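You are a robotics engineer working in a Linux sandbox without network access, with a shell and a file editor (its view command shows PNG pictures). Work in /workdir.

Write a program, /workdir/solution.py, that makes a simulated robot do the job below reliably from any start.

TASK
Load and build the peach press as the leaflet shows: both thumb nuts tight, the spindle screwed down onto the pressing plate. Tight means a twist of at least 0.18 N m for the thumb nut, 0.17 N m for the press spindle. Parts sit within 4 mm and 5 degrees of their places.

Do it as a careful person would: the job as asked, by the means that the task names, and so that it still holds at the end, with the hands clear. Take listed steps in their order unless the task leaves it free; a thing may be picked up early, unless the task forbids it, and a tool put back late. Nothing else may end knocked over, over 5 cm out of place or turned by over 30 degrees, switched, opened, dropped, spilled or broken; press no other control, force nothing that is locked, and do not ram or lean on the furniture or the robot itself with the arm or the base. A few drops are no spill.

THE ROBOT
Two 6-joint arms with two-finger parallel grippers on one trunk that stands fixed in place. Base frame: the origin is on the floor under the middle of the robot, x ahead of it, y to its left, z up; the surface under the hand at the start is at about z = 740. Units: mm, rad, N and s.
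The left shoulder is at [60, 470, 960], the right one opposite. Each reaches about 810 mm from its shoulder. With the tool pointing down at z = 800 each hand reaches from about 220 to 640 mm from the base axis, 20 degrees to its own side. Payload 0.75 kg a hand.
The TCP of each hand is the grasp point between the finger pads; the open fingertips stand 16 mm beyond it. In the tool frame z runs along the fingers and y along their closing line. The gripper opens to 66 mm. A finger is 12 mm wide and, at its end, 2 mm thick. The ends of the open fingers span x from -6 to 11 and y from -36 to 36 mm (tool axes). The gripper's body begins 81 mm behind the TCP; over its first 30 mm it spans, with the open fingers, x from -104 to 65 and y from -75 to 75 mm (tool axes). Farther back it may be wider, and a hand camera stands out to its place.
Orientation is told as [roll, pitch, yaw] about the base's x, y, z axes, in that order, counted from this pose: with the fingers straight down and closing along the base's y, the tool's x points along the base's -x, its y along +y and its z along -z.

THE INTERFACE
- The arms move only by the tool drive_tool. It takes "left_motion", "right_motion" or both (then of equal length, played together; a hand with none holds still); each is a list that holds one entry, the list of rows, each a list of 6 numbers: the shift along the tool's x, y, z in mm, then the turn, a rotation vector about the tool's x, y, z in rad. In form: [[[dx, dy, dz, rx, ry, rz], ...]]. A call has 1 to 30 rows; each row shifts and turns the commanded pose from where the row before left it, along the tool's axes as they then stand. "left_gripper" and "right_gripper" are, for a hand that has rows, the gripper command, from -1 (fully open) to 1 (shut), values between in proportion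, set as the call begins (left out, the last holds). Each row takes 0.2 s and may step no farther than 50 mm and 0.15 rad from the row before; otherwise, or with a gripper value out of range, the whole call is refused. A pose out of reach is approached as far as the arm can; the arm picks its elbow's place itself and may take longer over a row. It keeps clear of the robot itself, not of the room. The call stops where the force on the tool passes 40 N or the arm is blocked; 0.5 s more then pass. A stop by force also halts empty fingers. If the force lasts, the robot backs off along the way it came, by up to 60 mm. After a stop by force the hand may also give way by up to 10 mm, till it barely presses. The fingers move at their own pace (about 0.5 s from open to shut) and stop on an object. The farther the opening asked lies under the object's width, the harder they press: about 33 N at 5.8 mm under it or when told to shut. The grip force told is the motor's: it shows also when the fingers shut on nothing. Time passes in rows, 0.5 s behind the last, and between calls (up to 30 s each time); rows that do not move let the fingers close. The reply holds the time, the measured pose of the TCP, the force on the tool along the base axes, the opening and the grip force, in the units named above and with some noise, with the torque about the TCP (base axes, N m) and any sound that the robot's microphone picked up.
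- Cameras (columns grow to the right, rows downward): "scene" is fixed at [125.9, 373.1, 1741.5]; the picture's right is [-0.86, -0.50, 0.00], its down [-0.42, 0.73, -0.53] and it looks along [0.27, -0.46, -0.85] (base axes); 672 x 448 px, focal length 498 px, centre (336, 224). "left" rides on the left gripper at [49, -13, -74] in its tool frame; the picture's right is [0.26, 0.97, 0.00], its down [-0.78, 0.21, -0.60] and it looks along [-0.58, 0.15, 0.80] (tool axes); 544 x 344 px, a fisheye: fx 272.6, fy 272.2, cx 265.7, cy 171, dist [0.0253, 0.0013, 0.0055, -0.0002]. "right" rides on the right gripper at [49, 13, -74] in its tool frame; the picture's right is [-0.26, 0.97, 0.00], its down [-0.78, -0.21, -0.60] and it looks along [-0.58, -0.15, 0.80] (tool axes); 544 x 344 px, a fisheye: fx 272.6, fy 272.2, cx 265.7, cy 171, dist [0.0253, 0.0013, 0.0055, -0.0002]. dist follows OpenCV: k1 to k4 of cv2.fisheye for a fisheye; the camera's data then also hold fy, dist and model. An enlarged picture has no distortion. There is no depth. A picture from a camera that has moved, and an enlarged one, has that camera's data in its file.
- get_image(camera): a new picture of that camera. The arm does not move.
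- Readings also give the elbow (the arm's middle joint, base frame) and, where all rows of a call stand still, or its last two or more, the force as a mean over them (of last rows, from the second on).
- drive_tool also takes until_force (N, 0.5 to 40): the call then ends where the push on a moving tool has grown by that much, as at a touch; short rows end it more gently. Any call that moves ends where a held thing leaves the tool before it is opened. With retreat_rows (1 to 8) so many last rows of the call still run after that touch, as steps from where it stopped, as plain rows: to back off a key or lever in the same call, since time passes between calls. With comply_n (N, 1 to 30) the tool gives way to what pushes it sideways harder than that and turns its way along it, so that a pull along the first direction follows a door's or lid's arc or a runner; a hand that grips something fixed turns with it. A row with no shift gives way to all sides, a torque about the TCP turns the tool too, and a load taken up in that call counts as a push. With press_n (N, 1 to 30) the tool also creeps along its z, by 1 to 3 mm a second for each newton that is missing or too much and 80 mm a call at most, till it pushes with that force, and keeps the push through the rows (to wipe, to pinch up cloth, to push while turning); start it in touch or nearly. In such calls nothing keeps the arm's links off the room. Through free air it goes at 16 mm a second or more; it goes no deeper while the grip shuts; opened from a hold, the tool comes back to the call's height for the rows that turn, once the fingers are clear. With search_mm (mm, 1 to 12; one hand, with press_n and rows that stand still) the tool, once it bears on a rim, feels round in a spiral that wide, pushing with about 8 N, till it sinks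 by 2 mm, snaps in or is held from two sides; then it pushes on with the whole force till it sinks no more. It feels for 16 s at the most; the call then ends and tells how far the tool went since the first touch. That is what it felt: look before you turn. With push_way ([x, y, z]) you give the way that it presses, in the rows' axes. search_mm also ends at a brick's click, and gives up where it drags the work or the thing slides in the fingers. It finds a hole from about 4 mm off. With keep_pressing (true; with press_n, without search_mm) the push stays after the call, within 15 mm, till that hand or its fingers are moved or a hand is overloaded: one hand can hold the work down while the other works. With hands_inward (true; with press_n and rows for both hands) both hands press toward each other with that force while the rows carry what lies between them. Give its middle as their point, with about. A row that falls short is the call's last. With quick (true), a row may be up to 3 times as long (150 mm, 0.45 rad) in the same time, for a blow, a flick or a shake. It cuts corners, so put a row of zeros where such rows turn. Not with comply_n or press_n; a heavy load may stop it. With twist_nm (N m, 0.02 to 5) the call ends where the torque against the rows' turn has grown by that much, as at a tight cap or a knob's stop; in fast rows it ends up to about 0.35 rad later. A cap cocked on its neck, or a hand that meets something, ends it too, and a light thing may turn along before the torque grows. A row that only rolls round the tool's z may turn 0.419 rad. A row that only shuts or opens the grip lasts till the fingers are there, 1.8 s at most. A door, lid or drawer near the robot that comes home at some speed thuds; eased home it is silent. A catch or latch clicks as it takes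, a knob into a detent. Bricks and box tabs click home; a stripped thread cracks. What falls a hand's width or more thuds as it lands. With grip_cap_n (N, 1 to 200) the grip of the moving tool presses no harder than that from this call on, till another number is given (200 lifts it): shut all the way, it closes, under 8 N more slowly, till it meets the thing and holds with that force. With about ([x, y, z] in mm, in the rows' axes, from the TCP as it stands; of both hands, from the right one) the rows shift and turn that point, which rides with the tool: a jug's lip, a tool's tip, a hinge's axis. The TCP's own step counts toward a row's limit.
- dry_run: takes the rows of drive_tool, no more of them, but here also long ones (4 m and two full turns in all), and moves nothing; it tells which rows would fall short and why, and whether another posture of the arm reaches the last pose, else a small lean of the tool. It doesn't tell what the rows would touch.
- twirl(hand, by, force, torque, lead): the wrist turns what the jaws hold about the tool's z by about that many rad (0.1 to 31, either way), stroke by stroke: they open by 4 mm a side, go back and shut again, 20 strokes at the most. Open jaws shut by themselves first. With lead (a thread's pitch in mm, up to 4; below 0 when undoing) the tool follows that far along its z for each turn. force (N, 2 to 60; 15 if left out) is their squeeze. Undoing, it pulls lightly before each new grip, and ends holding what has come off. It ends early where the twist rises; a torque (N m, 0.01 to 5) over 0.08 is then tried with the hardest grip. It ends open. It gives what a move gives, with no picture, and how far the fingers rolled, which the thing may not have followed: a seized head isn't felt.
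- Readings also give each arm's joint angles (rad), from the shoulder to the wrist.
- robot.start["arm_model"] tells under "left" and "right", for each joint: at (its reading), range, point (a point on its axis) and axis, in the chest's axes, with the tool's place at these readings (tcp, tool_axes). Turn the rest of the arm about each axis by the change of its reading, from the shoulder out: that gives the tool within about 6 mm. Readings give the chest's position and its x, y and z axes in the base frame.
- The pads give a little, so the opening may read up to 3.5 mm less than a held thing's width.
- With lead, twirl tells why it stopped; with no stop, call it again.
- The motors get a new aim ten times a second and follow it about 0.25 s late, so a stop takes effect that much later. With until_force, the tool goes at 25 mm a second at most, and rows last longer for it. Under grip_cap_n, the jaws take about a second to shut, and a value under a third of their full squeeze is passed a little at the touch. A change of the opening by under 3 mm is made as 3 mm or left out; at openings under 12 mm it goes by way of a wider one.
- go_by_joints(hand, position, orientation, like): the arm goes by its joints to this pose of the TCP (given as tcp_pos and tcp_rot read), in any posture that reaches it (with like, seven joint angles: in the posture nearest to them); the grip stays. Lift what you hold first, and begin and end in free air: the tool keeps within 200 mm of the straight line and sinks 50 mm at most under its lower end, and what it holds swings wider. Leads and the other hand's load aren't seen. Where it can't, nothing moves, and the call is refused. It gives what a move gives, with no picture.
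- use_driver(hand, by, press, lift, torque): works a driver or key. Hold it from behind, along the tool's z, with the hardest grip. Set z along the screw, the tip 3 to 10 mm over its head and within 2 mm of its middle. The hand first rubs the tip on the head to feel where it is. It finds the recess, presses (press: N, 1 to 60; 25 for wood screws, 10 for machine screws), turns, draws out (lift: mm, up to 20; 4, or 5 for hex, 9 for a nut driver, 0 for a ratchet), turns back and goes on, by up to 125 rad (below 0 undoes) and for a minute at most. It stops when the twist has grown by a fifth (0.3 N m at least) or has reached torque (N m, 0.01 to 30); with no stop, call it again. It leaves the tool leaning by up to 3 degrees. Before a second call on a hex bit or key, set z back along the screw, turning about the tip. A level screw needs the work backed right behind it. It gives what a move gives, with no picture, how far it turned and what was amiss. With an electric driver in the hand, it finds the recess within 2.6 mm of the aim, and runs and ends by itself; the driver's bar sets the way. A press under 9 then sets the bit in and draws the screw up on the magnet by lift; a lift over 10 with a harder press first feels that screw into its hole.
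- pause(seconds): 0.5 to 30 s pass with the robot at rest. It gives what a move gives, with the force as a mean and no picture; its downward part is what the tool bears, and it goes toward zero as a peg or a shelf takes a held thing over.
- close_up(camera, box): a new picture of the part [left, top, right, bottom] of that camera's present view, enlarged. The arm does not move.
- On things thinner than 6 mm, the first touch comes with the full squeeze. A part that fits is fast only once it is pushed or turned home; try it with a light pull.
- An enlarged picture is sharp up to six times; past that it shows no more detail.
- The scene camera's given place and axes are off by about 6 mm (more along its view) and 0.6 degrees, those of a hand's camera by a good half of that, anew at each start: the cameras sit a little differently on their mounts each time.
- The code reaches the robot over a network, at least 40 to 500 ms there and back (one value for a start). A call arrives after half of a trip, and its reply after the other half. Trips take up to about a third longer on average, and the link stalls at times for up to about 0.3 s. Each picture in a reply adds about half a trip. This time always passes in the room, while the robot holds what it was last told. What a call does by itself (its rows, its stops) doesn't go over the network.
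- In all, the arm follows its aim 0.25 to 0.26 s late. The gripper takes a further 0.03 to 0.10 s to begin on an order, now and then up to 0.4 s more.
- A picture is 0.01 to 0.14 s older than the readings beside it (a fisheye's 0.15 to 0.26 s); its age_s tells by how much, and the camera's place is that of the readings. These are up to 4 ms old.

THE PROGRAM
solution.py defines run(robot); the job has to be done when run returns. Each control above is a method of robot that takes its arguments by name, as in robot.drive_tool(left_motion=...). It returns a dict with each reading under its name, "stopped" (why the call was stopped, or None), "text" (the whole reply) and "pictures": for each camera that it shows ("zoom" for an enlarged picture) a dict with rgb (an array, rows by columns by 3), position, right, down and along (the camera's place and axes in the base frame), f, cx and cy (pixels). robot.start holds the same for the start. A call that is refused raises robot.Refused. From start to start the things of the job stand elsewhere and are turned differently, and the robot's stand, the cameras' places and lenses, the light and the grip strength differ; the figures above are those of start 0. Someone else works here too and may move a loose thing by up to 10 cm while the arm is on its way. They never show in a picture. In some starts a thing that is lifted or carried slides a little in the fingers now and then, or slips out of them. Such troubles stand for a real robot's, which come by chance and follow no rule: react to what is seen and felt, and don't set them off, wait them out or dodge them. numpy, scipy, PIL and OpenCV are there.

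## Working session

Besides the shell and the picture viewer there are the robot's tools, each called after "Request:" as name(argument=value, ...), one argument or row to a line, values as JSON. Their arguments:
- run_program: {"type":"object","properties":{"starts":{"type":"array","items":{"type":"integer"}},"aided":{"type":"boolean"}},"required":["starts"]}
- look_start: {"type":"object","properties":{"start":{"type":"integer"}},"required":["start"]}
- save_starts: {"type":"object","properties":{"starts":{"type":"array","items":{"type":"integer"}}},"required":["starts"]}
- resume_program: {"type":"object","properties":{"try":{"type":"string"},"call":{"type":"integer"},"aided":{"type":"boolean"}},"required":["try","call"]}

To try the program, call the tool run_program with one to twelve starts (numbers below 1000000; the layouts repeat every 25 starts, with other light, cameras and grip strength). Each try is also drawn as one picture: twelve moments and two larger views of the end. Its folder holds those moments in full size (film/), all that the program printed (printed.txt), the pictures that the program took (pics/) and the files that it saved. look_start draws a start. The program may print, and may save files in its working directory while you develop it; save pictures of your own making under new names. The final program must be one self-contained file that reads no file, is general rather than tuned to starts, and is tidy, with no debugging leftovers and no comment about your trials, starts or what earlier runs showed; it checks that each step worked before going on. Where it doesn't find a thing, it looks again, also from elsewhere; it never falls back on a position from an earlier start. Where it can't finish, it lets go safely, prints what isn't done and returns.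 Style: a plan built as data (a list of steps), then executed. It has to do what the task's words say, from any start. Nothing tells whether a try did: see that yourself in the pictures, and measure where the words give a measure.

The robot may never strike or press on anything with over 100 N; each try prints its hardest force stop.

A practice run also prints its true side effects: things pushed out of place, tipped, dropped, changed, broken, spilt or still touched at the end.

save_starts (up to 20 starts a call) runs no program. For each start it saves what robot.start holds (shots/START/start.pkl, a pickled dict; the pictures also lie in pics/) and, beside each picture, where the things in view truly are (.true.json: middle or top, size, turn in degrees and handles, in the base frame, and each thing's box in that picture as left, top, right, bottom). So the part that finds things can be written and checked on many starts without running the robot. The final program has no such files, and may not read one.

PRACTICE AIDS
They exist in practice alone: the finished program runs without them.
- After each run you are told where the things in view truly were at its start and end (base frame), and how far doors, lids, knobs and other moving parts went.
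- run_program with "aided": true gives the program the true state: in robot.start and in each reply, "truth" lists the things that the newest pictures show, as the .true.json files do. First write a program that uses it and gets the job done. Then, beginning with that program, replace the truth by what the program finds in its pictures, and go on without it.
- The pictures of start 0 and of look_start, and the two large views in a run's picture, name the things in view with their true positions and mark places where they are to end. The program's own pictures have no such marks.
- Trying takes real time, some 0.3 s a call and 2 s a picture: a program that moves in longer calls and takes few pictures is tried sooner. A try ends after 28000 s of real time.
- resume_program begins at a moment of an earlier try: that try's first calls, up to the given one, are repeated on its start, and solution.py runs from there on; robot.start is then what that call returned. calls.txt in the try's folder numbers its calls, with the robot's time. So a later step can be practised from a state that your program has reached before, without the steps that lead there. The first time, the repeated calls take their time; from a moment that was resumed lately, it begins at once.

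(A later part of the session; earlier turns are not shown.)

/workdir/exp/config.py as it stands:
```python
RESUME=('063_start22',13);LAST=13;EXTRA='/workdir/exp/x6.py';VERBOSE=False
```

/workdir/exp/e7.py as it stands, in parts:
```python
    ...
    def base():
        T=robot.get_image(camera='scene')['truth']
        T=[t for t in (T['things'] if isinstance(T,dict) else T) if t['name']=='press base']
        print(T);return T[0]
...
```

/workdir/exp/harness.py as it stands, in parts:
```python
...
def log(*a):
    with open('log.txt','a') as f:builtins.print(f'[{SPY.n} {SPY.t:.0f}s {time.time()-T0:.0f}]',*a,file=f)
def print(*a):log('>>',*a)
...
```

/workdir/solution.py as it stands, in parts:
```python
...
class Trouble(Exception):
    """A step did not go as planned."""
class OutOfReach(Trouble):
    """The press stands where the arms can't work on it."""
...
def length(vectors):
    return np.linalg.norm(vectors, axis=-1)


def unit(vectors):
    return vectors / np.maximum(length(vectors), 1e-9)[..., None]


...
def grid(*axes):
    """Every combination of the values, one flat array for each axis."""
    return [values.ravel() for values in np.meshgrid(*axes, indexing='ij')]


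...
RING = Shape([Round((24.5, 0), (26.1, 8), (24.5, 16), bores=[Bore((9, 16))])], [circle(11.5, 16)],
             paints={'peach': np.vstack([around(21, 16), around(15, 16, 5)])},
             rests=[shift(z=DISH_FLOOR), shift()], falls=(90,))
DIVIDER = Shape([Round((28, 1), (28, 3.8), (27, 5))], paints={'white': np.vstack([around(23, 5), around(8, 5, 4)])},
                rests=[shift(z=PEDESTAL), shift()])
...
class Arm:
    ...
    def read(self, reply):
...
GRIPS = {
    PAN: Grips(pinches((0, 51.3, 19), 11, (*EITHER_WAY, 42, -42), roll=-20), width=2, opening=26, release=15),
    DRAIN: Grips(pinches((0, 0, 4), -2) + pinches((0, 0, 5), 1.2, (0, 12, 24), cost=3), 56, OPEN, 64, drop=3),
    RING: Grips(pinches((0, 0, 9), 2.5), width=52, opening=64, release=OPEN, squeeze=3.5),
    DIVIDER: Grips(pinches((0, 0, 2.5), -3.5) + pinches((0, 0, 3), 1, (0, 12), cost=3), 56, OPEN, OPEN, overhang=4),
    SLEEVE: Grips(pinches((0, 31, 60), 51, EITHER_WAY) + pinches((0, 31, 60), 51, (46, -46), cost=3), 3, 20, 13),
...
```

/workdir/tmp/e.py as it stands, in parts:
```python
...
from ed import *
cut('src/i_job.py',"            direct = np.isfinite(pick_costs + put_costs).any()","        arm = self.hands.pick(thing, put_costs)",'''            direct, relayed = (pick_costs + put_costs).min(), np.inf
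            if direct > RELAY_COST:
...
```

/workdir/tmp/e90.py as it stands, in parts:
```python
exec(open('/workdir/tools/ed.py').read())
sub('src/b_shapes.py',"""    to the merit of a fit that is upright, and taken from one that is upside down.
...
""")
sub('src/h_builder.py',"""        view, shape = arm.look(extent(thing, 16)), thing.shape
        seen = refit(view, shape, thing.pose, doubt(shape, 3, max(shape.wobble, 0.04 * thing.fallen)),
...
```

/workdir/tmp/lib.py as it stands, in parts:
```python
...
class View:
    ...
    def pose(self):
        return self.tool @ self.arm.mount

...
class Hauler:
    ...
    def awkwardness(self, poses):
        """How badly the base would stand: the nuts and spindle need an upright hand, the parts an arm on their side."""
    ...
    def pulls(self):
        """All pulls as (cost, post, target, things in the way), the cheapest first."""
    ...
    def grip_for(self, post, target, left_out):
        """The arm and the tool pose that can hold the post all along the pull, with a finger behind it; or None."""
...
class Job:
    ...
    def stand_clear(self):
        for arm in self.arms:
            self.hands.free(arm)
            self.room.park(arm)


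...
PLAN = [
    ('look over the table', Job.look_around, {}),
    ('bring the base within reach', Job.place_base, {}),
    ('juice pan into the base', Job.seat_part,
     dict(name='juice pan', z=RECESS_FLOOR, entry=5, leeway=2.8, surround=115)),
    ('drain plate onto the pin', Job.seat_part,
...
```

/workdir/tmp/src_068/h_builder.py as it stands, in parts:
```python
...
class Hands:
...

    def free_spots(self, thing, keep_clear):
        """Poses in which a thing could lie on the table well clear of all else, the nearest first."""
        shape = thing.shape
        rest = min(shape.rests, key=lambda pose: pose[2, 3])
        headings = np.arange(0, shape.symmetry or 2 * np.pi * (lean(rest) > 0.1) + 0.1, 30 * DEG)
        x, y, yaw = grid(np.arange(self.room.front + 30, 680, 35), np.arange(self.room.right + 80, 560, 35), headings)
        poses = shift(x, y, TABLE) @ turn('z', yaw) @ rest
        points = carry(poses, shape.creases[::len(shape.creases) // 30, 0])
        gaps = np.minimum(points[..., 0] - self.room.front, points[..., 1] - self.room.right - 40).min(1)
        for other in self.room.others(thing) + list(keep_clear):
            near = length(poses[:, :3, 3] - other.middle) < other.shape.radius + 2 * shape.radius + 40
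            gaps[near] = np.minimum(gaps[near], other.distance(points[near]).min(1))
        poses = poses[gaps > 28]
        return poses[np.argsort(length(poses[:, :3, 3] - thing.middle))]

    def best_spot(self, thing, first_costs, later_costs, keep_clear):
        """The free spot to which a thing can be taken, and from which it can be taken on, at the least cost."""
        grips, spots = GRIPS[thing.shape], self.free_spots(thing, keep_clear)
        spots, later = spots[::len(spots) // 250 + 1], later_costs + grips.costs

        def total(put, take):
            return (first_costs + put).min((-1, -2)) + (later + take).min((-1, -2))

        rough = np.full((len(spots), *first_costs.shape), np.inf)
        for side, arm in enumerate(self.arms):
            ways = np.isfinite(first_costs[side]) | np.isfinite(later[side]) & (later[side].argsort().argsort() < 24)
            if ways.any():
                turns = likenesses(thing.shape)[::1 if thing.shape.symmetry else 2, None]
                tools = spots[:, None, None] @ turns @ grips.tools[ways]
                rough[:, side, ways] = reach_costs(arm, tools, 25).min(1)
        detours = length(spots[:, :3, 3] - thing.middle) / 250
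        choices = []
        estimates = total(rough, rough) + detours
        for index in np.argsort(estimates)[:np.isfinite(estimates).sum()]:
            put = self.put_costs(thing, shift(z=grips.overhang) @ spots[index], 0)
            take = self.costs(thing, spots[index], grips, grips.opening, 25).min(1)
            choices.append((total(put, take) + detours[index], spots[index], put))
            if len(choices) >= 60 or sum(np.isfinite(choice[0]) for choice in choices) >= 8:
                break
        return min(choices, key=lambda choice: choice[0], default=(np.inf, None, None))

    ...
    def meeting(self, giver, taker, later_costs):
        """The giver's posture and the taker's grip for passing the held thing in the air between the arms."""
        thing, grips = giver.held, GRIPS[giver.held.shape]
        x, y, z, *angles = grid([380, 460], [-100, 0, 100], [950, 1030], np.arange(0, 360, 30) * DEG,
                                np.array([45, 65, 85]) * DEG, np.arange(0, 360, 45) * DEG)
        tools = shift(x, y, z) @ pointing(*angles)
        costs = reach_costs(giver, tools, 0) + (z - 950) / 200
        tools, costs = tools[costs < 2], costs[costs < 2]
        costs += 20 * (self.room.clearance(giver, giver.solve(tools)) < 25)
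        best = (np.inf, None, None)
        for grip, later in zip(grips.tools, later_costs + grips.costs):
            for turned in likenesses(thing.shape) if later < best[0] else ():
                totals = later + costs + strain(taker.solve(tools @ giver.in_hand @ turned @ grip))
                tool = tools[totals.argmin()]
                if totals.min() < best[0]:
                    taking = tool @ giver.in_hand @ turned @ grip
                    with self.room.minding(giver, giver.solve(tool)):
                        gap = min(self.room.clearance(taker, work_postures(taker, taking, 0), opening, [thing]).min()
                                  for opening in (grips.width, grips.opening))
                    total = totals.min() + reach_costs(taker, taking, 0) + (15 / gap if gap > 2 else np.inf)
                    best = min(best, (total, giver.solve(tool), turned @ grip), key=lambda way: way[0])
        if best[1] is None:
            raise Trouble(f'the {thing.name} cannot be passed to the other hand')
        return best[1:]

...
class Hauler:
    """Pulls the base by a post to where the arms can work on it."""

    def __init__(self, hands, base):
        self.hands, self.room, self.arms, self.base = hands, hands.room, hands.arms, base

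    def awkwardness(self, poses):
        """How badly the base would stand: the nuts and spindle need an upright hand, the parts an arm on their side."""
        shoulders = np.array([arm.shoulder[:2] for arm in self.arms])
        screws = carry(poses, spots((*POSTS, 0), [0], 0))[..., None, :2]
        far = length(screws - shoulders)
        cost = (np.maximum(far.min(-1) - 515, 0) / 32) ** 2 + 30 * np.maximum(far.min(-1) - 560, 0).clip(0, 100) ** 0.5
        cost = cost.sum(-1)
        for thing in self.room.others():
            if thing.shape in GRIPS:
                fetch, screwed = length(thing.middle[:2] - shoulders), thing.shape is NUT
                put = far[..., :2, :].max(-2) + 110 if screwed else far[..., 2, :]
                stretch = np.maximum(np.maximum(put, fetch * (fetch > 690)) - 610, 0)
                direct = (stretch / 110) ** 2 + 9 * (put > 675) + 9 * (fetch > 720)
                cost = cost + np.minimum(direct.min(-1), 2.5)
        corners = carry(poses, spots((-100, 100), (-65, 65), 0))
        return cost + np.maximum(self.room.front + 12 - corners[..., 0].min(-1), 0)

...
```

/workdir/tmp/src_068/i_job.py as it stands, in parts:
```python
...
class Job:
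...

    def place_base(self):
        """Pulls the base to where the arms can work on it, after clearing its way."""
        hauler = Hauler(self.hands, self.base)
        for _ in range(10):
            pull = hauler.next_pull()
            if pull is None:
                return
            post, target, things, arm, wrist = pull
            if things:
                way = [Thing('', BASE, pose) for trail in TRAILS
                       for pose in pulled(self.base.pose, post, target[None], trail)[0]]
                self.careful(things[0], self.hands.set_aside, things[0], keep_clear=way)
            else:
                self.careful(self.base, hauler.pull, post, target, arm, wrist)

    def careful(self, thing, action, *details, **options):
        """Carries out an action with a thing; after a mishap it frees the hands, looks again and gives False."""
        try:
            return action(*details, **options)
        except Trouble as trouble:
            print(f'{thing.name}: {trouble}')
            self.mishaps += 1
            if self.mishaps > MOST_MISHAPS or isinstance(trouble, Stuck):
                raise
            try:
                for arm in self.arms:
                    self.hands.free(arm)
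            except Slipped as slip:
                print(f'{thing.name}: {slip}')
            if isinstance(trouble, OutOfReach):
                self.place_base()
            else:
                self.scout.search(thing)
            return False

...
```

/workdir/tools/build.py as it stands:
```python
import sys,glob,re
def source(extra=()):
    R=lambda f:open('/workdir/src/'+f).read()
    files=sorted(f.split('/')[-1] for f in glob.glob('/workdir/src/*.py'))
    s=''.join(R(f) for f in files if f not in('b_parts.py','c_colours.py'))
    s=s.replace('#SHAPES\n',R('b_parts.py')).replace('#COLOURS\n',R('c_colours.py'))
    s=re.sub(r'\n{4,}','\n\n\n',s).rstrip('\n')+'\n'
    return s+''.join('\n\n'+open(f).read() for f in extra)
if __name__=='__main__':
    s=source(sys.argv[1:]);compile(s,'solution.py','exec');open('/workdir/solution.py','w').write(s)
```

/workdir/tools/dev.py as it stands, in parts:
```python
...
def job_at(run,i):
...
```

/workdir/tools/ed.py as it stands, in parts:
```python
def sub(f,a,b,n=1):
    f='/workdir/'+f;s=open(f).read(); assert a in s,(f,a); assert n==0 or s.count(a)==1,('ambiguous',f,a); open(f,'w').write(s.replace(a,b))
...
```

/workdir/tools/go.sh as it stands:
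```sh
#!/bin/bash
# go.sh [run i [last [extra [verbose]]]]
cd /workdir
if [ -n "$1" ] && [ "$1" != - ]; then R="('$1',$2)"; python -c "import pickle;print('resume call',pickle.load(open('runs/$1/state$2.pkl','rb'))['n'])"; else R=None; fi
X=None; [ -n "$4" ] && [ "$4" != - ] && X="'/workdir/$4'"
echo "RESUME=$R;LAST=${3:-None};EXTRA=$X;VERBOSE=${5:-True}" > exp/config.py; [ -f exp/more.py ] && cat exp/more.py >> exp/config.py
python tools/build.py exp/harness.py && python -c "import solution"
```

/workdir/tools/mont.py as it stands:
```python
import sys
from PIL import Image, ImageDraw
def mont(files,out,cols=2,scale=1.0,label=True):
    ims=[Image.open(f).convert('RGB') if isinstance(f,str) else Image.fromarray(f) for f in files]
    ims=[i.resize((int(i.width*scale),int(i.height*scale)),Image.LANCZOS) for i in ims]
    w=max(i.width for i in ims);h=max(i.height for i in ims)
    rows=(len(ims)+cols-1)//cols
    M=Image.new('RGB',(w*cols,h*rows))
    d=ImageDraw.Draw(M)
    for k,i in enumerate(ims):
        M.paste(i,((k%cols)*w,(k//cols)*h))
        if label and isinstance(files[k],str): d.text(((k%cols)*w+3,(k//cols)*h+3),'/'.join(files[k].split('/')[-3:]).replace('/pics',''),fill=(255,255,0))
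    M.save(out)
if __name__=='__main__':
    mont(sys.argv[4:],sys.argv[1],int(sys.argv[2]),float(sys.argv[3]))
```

View /workdir/tmp/m1.png

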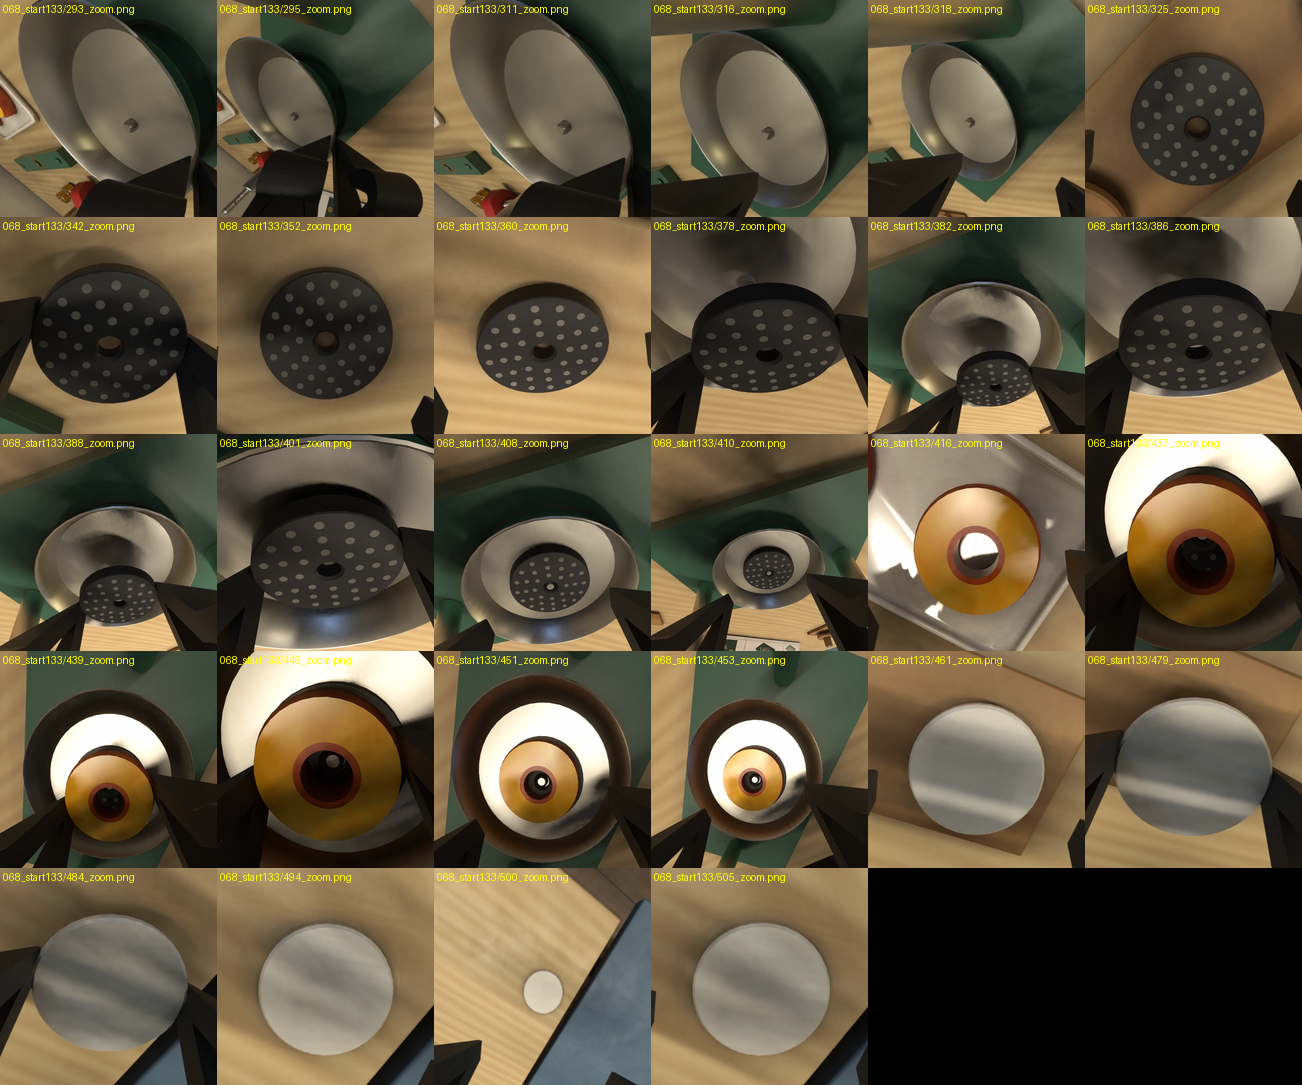

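```bash
cd /workdir && cat > tmp/e91.py <<'E'
exec(open('/workdir/tools/ed.py').read())
f='src/h_builder.py'
sub(f,'''    def free_spots(self, thing, keep_clear):
        """Poses in which a thing could lie on the table well clear of all else, the nearest first."""
''','''    def free_spots(self, thing, keep_clear, step=35, gap=28):
        """Poses in which a thing could lie on the table clear of all else, the nearest first."""
''')
sub(f,'''        x, y, yaw = grid(np.arange(self.room.front + 30, 680, 35), np.arange(self.room.right + 80, 560, 35), headings)
''','''        xs, ys = np.arange(self.room.front + 30, 680, step), np.arange(self.room.right + 80, 560, step)
        x, y, yaw = grid(xs, ys, headings)
''')
sub(f,"poses = poses[gaps > 28]","poses = poses[gaps > gap]")
sub(f,'''        """The free spot to which a thing can be taken, and from which it can be taken on, at the least cost."""
        grips, spots = GRIPS[thing.shape], self.free_spots(thing, keep_clear)
        spots, later = spots[::len(spots) // 250 + 1], later_costs + grips.costs
''','''        """The best spot to lay a thing on: a roomy one, or else a tight one that both arms can get at."""
        spots = self.free_spots(thing, keep_clear)
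        best = self.best_of(spots[::len(spots) // 250 + 1], thing, first_costs, later_costs)
        if np.isfinite(best[0]) or not np.isfinite(first_costs).any():
            return best
        spots = self.free_spots(thing, keep_clear, 18, 15)
        far = np.max([length(spots[:, :3, 3] - arm.shoulder) for arm in self.arms], 0)
        return self.best_of(spots[np.argsort(far)[:200]], thing, first_costs, later_costs)

    def best_of(self, spots, thing, first_costs, later_costs):
        """The spot to which a thing can be taken, and from which it can be taken on, at the least cost."""
        grips = GRIPS[thing.shape]
        later = later_costs + grips.costs
''')
sub(f,"raise Trouble(f'the {thing.name} cannot be passed to the other hand')","raise OutOfReach(f'the {thing.name} cannot be passed to the other hand')")
sub(f,'''    """Pulls the base by a post to where the arms can work on it."""

    def __init__(self, hands, base):
        self.hands, self.room, self.arms, self.base = hands, hands.room, hands.arms, base
''','''    """Pulls the base by a post to where the arms can work on it, above all with an `urgent` part."""

    def __init__(self, hands, base, urgent=None):
        self.hands, self.room, self.arms, self.base, self.urgent = hands, hands.room, hands.arms, base, urgent
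''')
sub(f,'''        cost = cost.sum(-1)
''','''        cost = cost.sum(-1)
        past_posts = np.abs(unit(screws[..., 2, :, :] - shoulders) @ poses[..., :2, 1:2])[..., 0]
''')
sub(f,'''                direct = (stretch / 110) ** 2 + 9 * (put > 675) + 9 * (fetch > 720)
                cost = cost + np.minimum(direct.min(-1), 2.5)
''','''                reach = 615 + 60 * past_posts if thing.shape in (RING, DIVIDER) else 675
                direct = (stretch / 110) ** 2 + 9 * (put > reach - 30 * (thing is self.urgent)) + 9 * (fetch > 720)
                cost = cost + np.minimum(direct.min(-1), 9 if thing is self.urgent else 2.5)
''')
f='src/i_job.py'
sub(f,'''    def place_base(self):''','''    def place_base(self, urgent=None):''')
sub(f,"Hauler(self.hands, self.base)","Hauler(self.hands, self.base, urgent)")
sub(f,'''                self.place_base()''','''                self.place_base(thing)''')
E
python tmp/e91.py && python tools/build.py && awk 'length>120' solution.py | wc -l && time timeout 570 python tools/dry.py | tee tmp/dry_new.txt
```

```text
0
 0 170 front 264 pp       (390, -79) L640/44 R512 |   1 R17   2   4   2   2   3   1   1   2   4
 0 400 front 264 p        (398, -94) L657/50 R505 |   1 R17   2   4   2   2   3   1   1   2   4
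 1 170 front 224 aapp     (353, -98) L639/75 R474 |   1   6   2   2   2   2   2   1   1   3   2
 1 400 front 224 aapp     (352, -96) L637/58 R474 |   1   6   2   2   2   2   2   1   1   3   2
 2 170 front 184 p        (323, -23) L559/40 R518 |   1   2   2   2   2   1   1   3   1   1   2
 2 400 front 184 p        (314, -52) L581/32 R490 |   1   2   2   2   2   1   1   3   1   1   2
 3 170 front 184 p        (351, -49) L595/ 8 R511 |   2   2   2   2   2   1   1   7   2   2   3
 3 400 front 184 p        (347, -66) L608/ 8 R496 |   2   2   2   2   2   2   1   7   2   2   3
 4 170 front 176 p        (328, -91) L622/60 R464 |   2   3   2   2   2   1   2   1   1   1   2
 4 400 front 176 p        (326,-102) L631/64 R454 |   1   6   2   2   2   1   2   1   1   1   2
 5 170 front 164 p        (299, -81) L600/74 R457 |   2   2   2   2   2   1   1   1   1   3   3
 5 400 front 164 p        (295, -95) L612/74 R443 |   2   3   2   2   2   1   2   1   1   3   3
 6 170 front 228 apppp    (331, -39) L577/13 R509 |   2   2   2   2   2   1   1   1   1   3   2
 6 400 front 228 app      (350, -34) L581/ 1 R524 |   2   2   2   2   2   1   1   1   1   3   2
 7 170 front 272 pp       (387, -93) L652/56 R499 |   1   6   2   2   2   2   3 R14   1   3   4
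 7 400 front 272 p        (387, -91) L650/53 R500 |   1   6   2   2   2   2   3 R14   1   3   4
 8 170 front 252 aaapp    (385, -51) L614/20 R530 |   1   6   2   2   2   1   2   1   1   3   2
 8 400 front 252 aaappp   (345, -70) L611/21 R491 |   2   3   2   2   2   1   2   1   1   3   2
 9 170 front 164 p        (301, -31) L556/51 R501 |   1   2   2   2   2   1   1   1   1   1   2
 9 400 front 164 p        (297, -53) L574/57 R480 |   1   2   2   2   2   1   1   1   1   1   2
10 170 front 168          (319,-133) L656/76 R425 |   1   6   2   2   2   2   2   U   1   1   4
10 400 front 168          (319,-133) L656/76 R425 |   1   6   2   2   2   2   2   U   1   1   4
11 170 front 232 aapap    (362,-111) L654/54 R470 |   1 R15   2   3   2   2   2   1   1   1   2
11 400 front 232 aapp     (371,-112) L660/76 R475 |   1   6   2   2   2   2   2   1   1   1   2
12 170 front 180          (309,-135) L655/63 R417 |   1   6   2   2   2   2   2 R13   2   2   3
12 400 front 180          (309,-135) L655/63 R417 |   1   6   2   2   2   2   2 R13   2   2   3
13 170 front 224 app      (362, -58) L609/29 R511 |   1   3   2   2   2   1   2  14   1   1   3
13 400 front 224 ap       (351, -63) L607/61 R500 |   1   2   2   2   2   1   2  14   1   1   3
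14 170 front 232 pp       (372, -46) L603/16 R527 |   1   2   2   2   2   1   1   1   1   1   4
14 400 front 232 p        (340, -86) L622/12 R475 |   2   3   2   2   2   2   2   1   1   1   4
15 170 front 172 pp       (301, -20) L546/45 R510 |   1   2   2   2   2   1   1   1   1   2   3
15 400 front 172 p        (302, -40) L565/42 R493 |   1   2   2   2   2   1   1   1   1   2   3
16 170 front 228 ap       (380, -30) L593/15 R544 |   1   2   2   2   2   1   1   1   1   3   3
16 400 front 228 ap       (342, -67) L607/11 R492 |   2   2   2   2   2   2   2   1   1   3   3
17 170 front 176 aap      (350,-129) L665/80 R448 |   1   6   2   3   2   2   2   3   1   2   3
17 400 front 176 aap      (315,-119) L642/47 R434 |   2   6   2   3   2   2   2   3   1   2   4
18 170 front 236 ap       (433,-243) L805/79 R437 |   1 R14   2 R14   2 R10   2   1   1   2   2
18 400 front 236 ap       (430,-253) L812/83 R429 |   1 R14   2 R14   2 R10   2   1   1   2   2
19 170 front 232 ap       (361, 117) L464/11 R660 |   1   2   3   2   2   1   2   U R12   2   3
19 400 front 232 ap       (373, 112) L475/ 1 R661 |   1   2   3   2   2   1   2   U   3   2   3
22 170 front 232 ap       (363,-101) L646/50 R478 |   1   6   2   2   2   2   2   1   1   1   2
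22 400 front 232 app      (362, -96) L642/52 R481 |   1   6   2   2   2   2   2   1   1   1   2
real	3m20.964s
user	6m4.958s
sys	0m27.443s
```

```bash
cd /workdir && cat > exp/x7.py <<'E'
keep=job.hands.best_spot
job.hands.best_spot=lambda t,*a,keep=keep,np=np,DIVIDER=DIVIDER:(np.inf,None,np.zeros((2,14))+np.array([[np.inf],[0]])) if t.shape is DIVIDER else keep(t,*a)
for i in (5,6,7):
    title,action,details=PLAN[i];log('==',i,title);action(job,**details)
job.stand_clear()
log('== end2')
E
grep -n "== [4-7]" runs/060_start58/log.txt; awk '/== 5/,/== 6/' runs/060_start58/log.txt | grep grip; tools/go.sh 060_start58 5 5 exp/x7.py False
```

```text
78:[387 564s 640] == 4 first peach ring
92:[430 613s 687] == 5 divider plate
103:[474 666s 736] == 6 second peach ring
131:[572 773s 845] == 7 sleeve over the stack
[448 637s 704]   grip left 54.2 29.7 tilt 12 q [-0.04, 0.9, 1.1, -0.17, 1.19, -1.49]
resume call 430
```

```bash
cd /workdir && cat > exp/x7.py <<'E'
B0=job.base.pose[:2,3].copy()
def moved():return length(job.base.pose[:2,3]-B0)>10
keep=job.hands.best_spot;keep2=job.hands.put_costs
job.hands.best_spot=lambda t,*a:(np.inf,None,np.zeros((2,14))+np.array([[np.inf],[0]])) if t.shape is DIVIDER and not moved() else keep(t,*a)
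job.hands.put_costs=lambda t,*a:keep2(t,*a)+np.array([[np.inf if t.shape is DIVIDER and not moved() else 0],[0]])
for i in (5,6,7):
    title,action,details=PLAN[i];log('==',i,title);action(job,**details)
job.stand_clear()
log('== end2')
E
tools/go.sh 060_start58 5 5 exp/x7.py False
```

```text
resume call 430
```

Request:
resume_program(
  try="060_start58",
  call=430,
)

```text
start 58: the program crashed; ended at 1143 s after 445 calls; force stops 0; side effects: none; picture: runs/069_start58/film.png
truly, at the start (base frame, mm): press base middle [542.0, 21.0, 811.0], turned 72.0 degrees; juice pan middle [358.0, 231.0, 753.0], turned 175.0 degrees; drain plate middle [589.0, 329.0, 764.0], turned -94.0 degrees; press sleeve middle [480.0, 259.0, 773.0], turned -32.0 degrees; peach ring middle [342.0, -294.0, 752.0], turned -87.0 degrees; divider plate middle [595.0, 414.0, 762.0], turned -94.0 degrees; peach ring middle [346.0, -370.0, 752.0], turned -87.0 degrees; pressing plate middle [583.0, 245.0, 779.0], turned -94.0 degrees; cross bar middle [390.0, -34.0, 748.0], turned 103.0 degrees; thumb nut middle [339.0, -173.0, 748.0], turned 25.0 degrees; thumb nut middle [536.0, -410.0, 748.0], turned -137.0 degrees; press spindle middle [493.0, -172.0, 756.0], turned 165.0 degrees; fruit dish middle [344.0, -332.0, 744.0], turned -87.0 degrees; plate board middle [589.0, 329.0, 750.0], turned -94.0 degrees
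truly, at the end (base frame, mm): press base middle [395.0, -52.0, 811.0], turned 135.0 degrees; juice pan middle [395.0, -54.0, 765.0], turned -21.0 degrees; drain plate middle [395.0, -54.0, 760.0], turned -90.0 degrees; press sleeve middle [480.0, 259.0, 773.0], turned -32.0 degrees; peach ring middle [393.0, -56.0, 772.0], turned -24.0 degrees; divider plate middle [406.0, 565.0, 742.0], turned -80.0 degrees; peach ring middle [346.0, -370.0, 752.0], turned -87.0 degrees; pressing plate middle [583.0, 245.0, 779.0], turned -94.0 degrees; cross bar middle [379.0, 114.0, 748.0], turned -154.0 degrees; thumb nut middle [452.0, -238.0, 748.0], turned -23.0 degrees; thumb nut middle [536.0, -410.0, 748.0], turned -137.0 degrees; press spindle middle [514.0, -226.0, 756.0], turned -167.0 degrees; plate board middle [589.0, 329.0, 750.0], turned -94.0 degrees; fruit dish middle [344.0, -332.0, 744.0], turned -87.0 degrees; spindle rest middle [607.0, -310.0, 760.0], turned -90.0 degrees
Traceback (most recent call last):
  File "solution.py", line 2706, in run
    if EXTRA:exec(open(EXTRA).read(),dict(globals(),job=job,robot=SPY))
             ~~~~^^^^^^^^^^^^^^^^^^^^^^^^^^^^^^^^^^^^^^^^^^^^^^^^^^^^^^
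  File "<string>", line 7, in <module>
  File "solution.py", line 2469, in seat_part
    raise Trouble(f'the {name} could not be put in its place')
<run_path>.Trouble: the divider plate could not be put in its place

During handling of the above exception, another exception occurred:

Traceback (most recent call last):
  File "solution.py", line 2707, in run
    except Exception as e:pickle.dump(state(job,-1),open('state99.pkl','wb'));log(''.join(l+'\n' for l in traceback.format_exc().split('\n') if 'File' in l or l[:1]!=' ')[-600:]);builtins.print('FAILED',i,repr(e)[:150])
                                                                                                                                                                                                           ^
UnboundLocalError: cannot access local variable 'i' where it is not associated with a value
```

```bash
cd /workdir; sed -i 's/    JOB=job$/    JOB=job;i=first/' exp/harness.py; grep ">>" runs/069_start58/log.txt | head -4; cat > tmp/t87.py <<'E'
exec(open('/workdir/tools/dev.py').read())
job=job_at('060_start58',5);N=job.named;th=N['divider plate']
print(job.base.pose[:3,3],job.room.front)
for urgent in (None,th):
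    h=Hauler(job.hands,job.base,urgent);print('now',h.awkwardness(job.base.pose));P=h.pulls()
    for c,post,tg,things in P[:150:3][:14]:
        g=h.grip_for(post,tg,things);print('%.1f'%c,post,tg,[t.name for t in things],g and g[0].side)
E
python tmp/t87.py
```

```text
[454 642s 378] >> divider plate: the divider plate cannot be passed to the other hand
[494 691s 418] >> divider plate: the divider plate cannot be passed to the other hand
[528 732s 454] >> divider plate: the divider plate cannot be passed to the other hand
[560 772s 489] >> divider plate: the divider plate cannot be passed to the other hand
[400.4  -64.13 739.86] 252.0
now 3.939410805483262
0.6 78.0 [324. -20.] [] left
3.4 78.0 [342. -38.] [] right
3.5 78.0 [324. -56.] [] right
3.7 -78.0 [ 450. -164.] [] right
3.9 78.0 [360. -38.] [] None
4.0 -78.0 [450. -92.] ['cross bar'] None
5.0 -78.0 [ 432. -110.] ['cross bar'] right
now 10.439410805483265
5.6 -78.0 [450. -74.] ['cross bar'] None
9.7 78.0 [324. -38.] [] right
10.0 -78.0 [ 432. -146.] [] right
10.1 -78.0 [ 432. -128.] [] right
10.2 -78.0 [ 468. -146.] [] None
10.4 -78.0 [ 432. -182.] [] right
11.3 78.0 [324.  34.] ['cross bar'] None
```

```bash
cd /workdir && cat > tmp/e92.py <<'E'
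exec(open('/workdir/tools/ed.py').read())
f='src/h_builder.py'
sub(f,'''                reach = 615 + 60 * past_posts if thing.shape in (RING, DIVIDER) else 675
                direct = (stretch / 110) ** 2 + 9 * (put > reach - 30 * (thing is self.urgent)) + 9 * (fetch > 720)
                cost = cost + np.minimum(direct.min(-1), 9 if thing is self.urgent else 2.5)
''','''                beyond = put - (615 + 60 * past_posts if thing.shape in (RING, DIVIDER) else 675)
                direct = (stretch / 110) ** 2 + 9 * (beyond > 0) + 9 * (fetch > 720)
                cost = cost + np.minimum(direct.min(-1), 2.5)
                if thing is self.urgent:
                    cost = cost + (np.maximum(beyond + 40, 0) / 5 + 99 * (fetch > 720)).min(-1)
''')
E
python tmp/e92.py && python tmp/t87.py | tail -15 && tools/go.sh 060_start58 5 5 exp/x7.py False
```

```text
now 12.776569858228815
5.8 -78.0 [450. -74.] ['cross bar'] None
7.5 78.0 [324. -20.] [] left
9.9 -78.0 [ 432. -110.] ['cross bar'] right
10.9 -78.0 [468.  88.] ['cross bar'] None
11.8 78.0 [324.  34.] ['cross bar'] None
12.3 -78.0 [ 432. -128.] [] right
12.5 78.0 [342. 196.] ['cross bar'] None
13.2 78.0 [342. 214.] ['cross bar'] None
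13.2 -78.0 [468. 124.] ['cross bar'] None
13.3 78.0 [360. 268.] ['cross bar'] None
13.5 78.0 [342. 304.] ['cross bar'] None
13.6 78.0 [360. 214.] ['cross bar'] None
14.9 78.0 [378. 268.] ['cross bar', 'press sleeve'] None
14.9 78.0 [378. 286.] ['cross bar', 'press sleeve'] None
resume call 430
```

Request:
resume_program(
  try="060_start58",
  call=430,
)

```text
start 58: the program ran to its end; ended at 1033 s after 341 calls; force stops 0; side effects: none; picture: runs/070_start58/film.png
truly, at the start (base frame, mm): press base middle [542.0, 21.0, 811.0], turned 72.0 degrees; juice pan middle [358.0, 231.0, 753.0], turned 175.0 degrees; drain plate middle [589.0, 329.0, 764.0], turned -94.0 degrees; press sleeve middle [480.0, 259.0, 773.0], turned -32.0 degrees; peach ring middle [342.0, -294.0, 752.0], turned -87.0 degrees; divider plate middle [595.0, 414.0, 762.0], turned -94.0 degrees; peach ring middle [346.0, -370.0, 752.0], turned -87.0 degrees; pressing plate middle [583.0, 245.0, 779.0], turned -94.0 degrees; cross bar middle [390.0, -34.0, 748.0], turned 103.0 degrees; thumb nut middle [339.0, -173.0, 748.0], turned 25.0 degrees; thumb nut middle [536.0, -410.0, 748.0], turned -137.0 degrees; press spindle middle [493.0, -172.0, 756.0], turned 165.0 degrees; fruit dish middle [344.0, -332.0, 744.0], turned -87.0 degrees; plate board middle [589.0, 329.0, 750.0], turned -94.0 degrees
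truly, at the end (base frame, mm): press base middle [383.0, -42.0, 811.0], turned 149.0 degrees; juice pan middle [383.0, -42.0, 765.0], turned -9.0 degrees; drain plate middle [383.0, -41.0, 760.0], turned -78.0 degrees; press sleeve middle [383.0, -42.0, 789.0], turned -64.0 degrees; peach ring middle [382.0, -42.0, 772.0], turned -12.0 degrees; divider plate middle [383.0, -41.0, 782.0], turned -89.0 degrees; peach ring middle [383.0, -41.0, 793.0], turned 92.0 degrees; pressing plate middle [583.0, 245.0, 779.0], turned -94.0 degrees; cross bar middle [377.0, 114.0, 748.0], turned -179.0 degrees; thumb nut middle [452.0, -238.0, 748.0], turned -23.0 degrees; thumb nut middle [536.0, -410.0, 748.0], turned -137.0 degrees; press spindle middle [514.0, -226.0, 756.0], turned -167.0 degrees; fruit dish middle [344.0, -332.0, 744.0], turned -87.0 degrees; spindle rest middle [607.0, -310.0, 760.0], turned -90.0 degrees; plate board middle [589.0, 329.0, 750.0], turned -94.0 degrees
```

```bash
cd /workdir && grep ">>\|grip\|==" runs/070_start58/log.txt | cut -c1-120 | head -24; cat src/d_arm.py; tools/go.sh - - None - False
```

```text
[430 0s 0] == end
[430 0s 0] == 5 divider plate
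[448 638s 13]   grip left 54.3 29.9 tilt 1 q [-0.13, 0.91, 1.08, 0.07, 1.19, -0.11]
[452 641s 22] >> divider plate: the divider plate cannot be passed to the other hand
[479 681s 47]   grip left 15.2 30.3 tilt 53 q [-1.09, 0.66, 1.88, 2.67, 0.39, -2.73]
[511 732s 93]   grip left 29.5 30.1 tilt 0 q [-0.85, 0.75, 1.46, 0.08, 0.99, -1.28]
[539 768s 119]   grip right 15.7 29.5 tilt 41 q [0.52, 1.0, 1.01, 0.74, 1.47, -2.06]
[571 808s 146]   grip left 54.3 29.7 tilt 12 q [0.34, 0.46, 2.08, -0.3, 0.64, 1.7]
[599 840s 176] == 6 second peach ring
[620 868s 191]   grip right 49.9 4.1 tilt 12 q [0.34, 0.43, 2.11, 0.01, 0.79, -0.09]
[645 896s 218] >> second peach ring: it does not sit well, taking it up again
[661 918s 235]   grip right 48.4 3.3 tilt 1 q [0.9, 0.81, 1.15, 0.08, 1.2, 0.75]
[695 953s 268] == 7 sleeve over the stack
[712 975s 280]   grip left 2.7 30.0 tilt 16 q [-0.4, 0.51, 1.76, 0.02, 0.65, 0.18]
[771 1033s 347] == end2

# ---------------------------------------------------------------- the arms

OPEN = 66.0
FRICTION_BAND = np.array([0.15, 1.1, 0.35, 0.2, 0.2, 0.28]) * DEG
FINE_JOINTS = np.array([[0, 0, 0, 1, 1, 1], [1, 0, 0, 1, 1, 1], [0, 0, 1, 1, 1, 1], [1, 0, 1, 1, 1, 1],
                        [1, 1, 1, 1, 1, 1]])
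ERROR_SIZES = np.array([np.array([1.2, 0.4, 0.4, 3.0, 1.6, 2.0]) * DEG,
                        [5.0, 2.0, 1.0, 0.4 * DEG, 0.4 * DEG, 0.0],
                        [3.0, 3.0, 3.5, 0.25 * DEG, 0.25 * DEG, 0.25 * DEG]])


def camera_pose(picture):
    pose = shift(*picture['position'])
    axes = np.array([picture['right'], picture['down'], picture['along']], float).T
    pose[:3, :3] = Rotation.from_matrix(axes).as_matrix()
    return pose


class Arm:
    """One arm with its gripper and camera. Joints are as read, poses are the calibrated ones."""

    def __init__(self, robot, side):
        self.robot, self.side, self.shoulder = robot, side, SHOULDERS[side]
        self.lens = robot.start['pictures'][side]
        self.root = self.given_root = shift(*self.shoulder)
        self.errors, self.offsets = np.zeros(18), np.zeros(6)
        self.read(robot.start)
        self.given_mount = invert(self.tool()) @ camera_pose(self.lens)
        self.mount, self.mount_doubt = self.given_mount, 6.0
        self.table_colour = None
        self.held, self.in_hand, self.grips = None, None, None
        self.aim = self.joints
        self.aim_known = False
        # How far the aim lies from the joints when their friction bears nothing.
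        self.sag = np.array([0.0, -1.0, -0.2, 0.0, 0.0, 0.0]) * DEG

    def read(self, reply):
        tool = shift(*reply[self.side + '_tcp_pos'])
        tool[:3, :3] = Rotation.from_euler('xyz', reply[self.side + '_tcp_rot']).as_matrix()
        self.joints = arm_joints(self.given_root, tool @ DOWN)
        self.readings = reply[self.side + '_joint angles']
        self.opening = reply[self.side + '_opening']
        self.torque = np.array(reply[self.side + '_ft_torque'])
        return reply

    def frames(self, joints):
        return arm_frames(self.root, joints + self.offsets)

    def tool(self, joints=None):
        return self.frames(self.joints if joints is None else joints)[-1]

    def given_tool(self, joints):
        """The tool's pose as the robot itself reckons it."""
        return arm_frames(self.given_root, joints)[-1]

    def solve(self, tool):
        return arm_joints(self.root, tool) - self.offsets

    def correct(self, errors):
        """Takes on errors of the joints, the shoulder and the camera's mount, in units of ERROR_SIZES."""
        joints, root, mount = np.reshape(errors, (3, 6)) * ERROR_SIZES
        self.errors, self.offsets, self.root = np.array(errors), joints, self.given_root @ pose_of(root)
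        self.mount = shift(*mount[:3]) @ self.given_mount @ pose_of(np.r_[0, 0, 0, mount[3:]])

    def look(self, points=None):
        """A picture, taken at rest, that holds the points; without points, a wide one of the table below."""
        for _ in range(4):
            before = self.tool()
            self.read(self.robot.pause(seconds=0.5))
            if length(before[:3, 3] - self.tool()[:3, 3]) < 0.8:
                break
        box = [116, 0, 416, 110] if points is None else self.box_around(points)
        return View(self.robot.close_up(camera=self.side, box=box)['pictures']['zoom'], self)

    def box_around(self, points):
        seen = carry(invert(self.tool() @ self.mount), points)
        rays = np.clip(seen[:, :2] / np.maximum(seen[:, 2:], 10), -1.1, 1.1)
        middle, half = (rays.min(0) + rays.max(0)) / 2, max(np.ptp(rays, axis=0).max() / 2, 0.17)
        ends = middle + np.array([[-half, 0], [half, 0]])
        angle = np.arctan(length(ends))[:, None]
        bent = angle * (1 + sum(k * angle ** (2 * i + 2) for i, k in enumerate(self.lens['dist'])))
        pixels = unit(ends) * bent * [self.lens['f'], self.lens['fy']] + [self.lens['cx'], self.lens['cy']]
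        height, width = self.lens['rgb'].shape[:2]
        row = int(np.clip(pixels[:, 1].mean(), 20, height - 20))
        return [int(np.clip(pixels[0, 0], 0, width - 60)), row - 20, int(np.clip(pixels[1, 0], 60, width)), row + 20]

    def take_aim(self):
        """Makes the commanded pose known again. The hand has to be in free air."""
        self.aim = self.joints + self.sag
        tool = self.given_tool(self.aim)
        angles = Rotation.from_matrix((tool @ DOWN)[:3, :3]).as_euler('xyz')
        self.read(self.robot.go_by_joints(hand=self.side, position=tool[:3, 3].tolist(),
                                          orientation=angles.tolist(), like=list(self.readings)))
        self.aim_known = True

    def steps(self, aims):
        tools = self.given_tool(aims)
        return step_of(invert(tools[:-1]) @ tools[1:])

    def short_rows(self, aims):
        """Splits the steps between aims that are longer than a row may be."""
        aims = np.vstack([self.aim, aims])
        steps = self.steps(aims)
        rolling = length(steps[:, 3:5]) < 1e-5
        sizes = np.maximum(length(steps[:, :3]) / 48, length(steps[:, 3:]) / np.where(rolling, 0.41, 0.145))
        return np.vstack([np.linspace(start, end, int(size) + 2)[1:]
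                          for start, end, size in zip(aims, aims[1:], sizes)])

    def drive(self, aims, **options):
        """Commands one row for each set of joint angles; tells whether all of them ran."""
        aims = self.short_rows(aims)
        for first in range(0, len(aims), 30):
            batch = np.vstack([self.aim, aims[first:first + 30]])
            rows = np.round(self.steps(batch), 7).tolist()
            reply = self.read(self.robot.drive_tool(**{self.side + '_motion': [rows]}, **options))
            self.aim = batch[-1]
            if reply['stopped'] or any('out of reach' in key for key in reply):
                self.aim, self.aim_known = self.joints, False
                if self.held and 'left the tool' in str(reply['stopped']):
                    raise Slipped(f'the {self.drop(fallen=True).name} slipped out of the fingers')
                return False
        return True

    def drop(self, fallen=False):
        """Stops counting the held thing as part of the hand."""
        thing, self.held = self.held, None
        thing.pose, thing.fallen = self.tool() @ self.in_hand, thing.fallen or fallen
        return thing

    def relax(self):
        """Takes the push off whatever the hand touches."""
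        self.drive(np.array([(self.aim + self.joints + self.sag) / 2, self.joints + self.sag]))

    def grip(self, opening, squeeze=200.0):
        command = {self.side + '_gripper': float(np.clip(1 - 2 * opening / OPEN, -1, 1))}
        self.drive(np.array([self.aim] * (1 if squeeze > 30 else 8)), grip_cap_n=squeeze, **command)

    def roll(self, angle, feed=0.0, stride=0.4, **options):
        """Turns the tool about its z, while it goes forward by `feed` mm."""
        share = np.linspace(0, 1, int(abs(angle) / stride) + 2)[1:]
        tools = self.given_tool(self.aim) @ shift(z=share * feed) @ turn('z', share * angle)
        return self.drive(arm_joints(self.given_root, tools), **options)

    def twist(self):
        """The torque that opposes a forward roll, with the wrist's friction in it."""
        return -self.torque @ self.tool()[:3, 2]

    def follow(self, path, pace=30.0, **options):
        """Runs through joint angles at about `pace` mm a row, leading each joint by its friction."""
        path = np.vstack([self.joints, path])
        moving = np.clip(np.diff(path, axis=0) / (0.05 * DEG), -1, 1)
        aims = np.vstack([self.aim, path[1:] + self.sag + moving * FRICTION_BAND])
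        steps = self.steps(aims)
        spent = np.cumsum(np.r_[0, np.maximum(length(steps[:, :3]), 300 * length(steps[:, 3:])) + 1e-6])
        marks = np.linspace(0, spent[-1], int(spent[-1] / pace) + 2)[1:]
        rows = np.stack([np.interp(marks, spent, column) for column in aims.T], -1)
        if not self.drive(np.vstack([rows, rows[-1]]), **options):
            return False
        sliding = (np.abs(moving[-1]) == 1) & (np.abs(path[-1] - path[len(path) * 2 // 3 - 1]) > FRICTION_BAND)
        self.sag += sliding * 0.6 * np.clip(path[-1] - self.joints, -0.7 * DEG, 0.7 * DEG)
        return True

    def straight(self, goal, pace=15.0, **options):
        """Moves the tool along a straight line."""
        step = step_of(invert(self.tool()) @ goal)
        count = int(max(length(step[:3]), 200 * length(step[3:])) / 10) + 1
        return self.follow(self.solve(between(self.tool(), goal, count)), pace, **options)

    def settle(self, goal, riding=np.eye(4), across=0.5, upright=1.0, spin=2 * DEG, tries=10):
        """Brings a frame that rides with the tool to the goal, by the lightest joints that can do it."""
        scale = np.array([across, across, upright, 1.2 * DEG, 1.2 * DEG, spin])

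        def miss(joints):
            now = self.tool(joints) @ riding
            return np.concatenate([goal[:3, 3] - now[..., :3, 3], step_of(goal @ invert(now))[..., 3:]], -1) / scale

        def size(error):
            return max(length(error[:2]), abs(error[2]), length(error[3:]))

        for _ in range(tries):
            error = miss(self.joints)
            if size(error) < 1 and abs(self.aim - self.joints - self.sag)[1] < FRICTION_BAND[1] / 2:
                return True
            slope = (error - miss(self.joints + 1e-4 * np.eye(6))).T / 1e-4
            for used in FINE_JOINTS:
                part = slope * used
                wanted = np.linalg.solve(part.T @ part + np.eye(6) / (3 * DEG) ** 2, part.T @ error)
                if size(error - part @ wanted) < 0.85:
                    break
            wanted *= min(1, 2 * DEG / np.abs(wanted).max())
            reversing = (wanted * (self.aim - self.joints - self.sag) < 0) & (np.abs(wanted) > 0.05 * DEG)
            aim = self.aim + 0.7 * wanted + reversing * np.sign(wanted) * FRICTION_BAND
            before, aim[1] = self.joints[1], self.joints[1] + wanted[1] + self.sag[1]
            pulse = aim + np.sign(wanted) * FRICTION_BAND * (np.arange(6) == 1)
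            if not self.drive(np.array([(self.aim + pulse) / 2, pulse, pulse, aim] if used[1] else [aim])):
                return False
            self.sag[1] += used[1] * 0.5 * np.clip(before + wanted[1] - self.joints[1], -DEG, DEG)
        return size(miss(self.joints)) < 1
```

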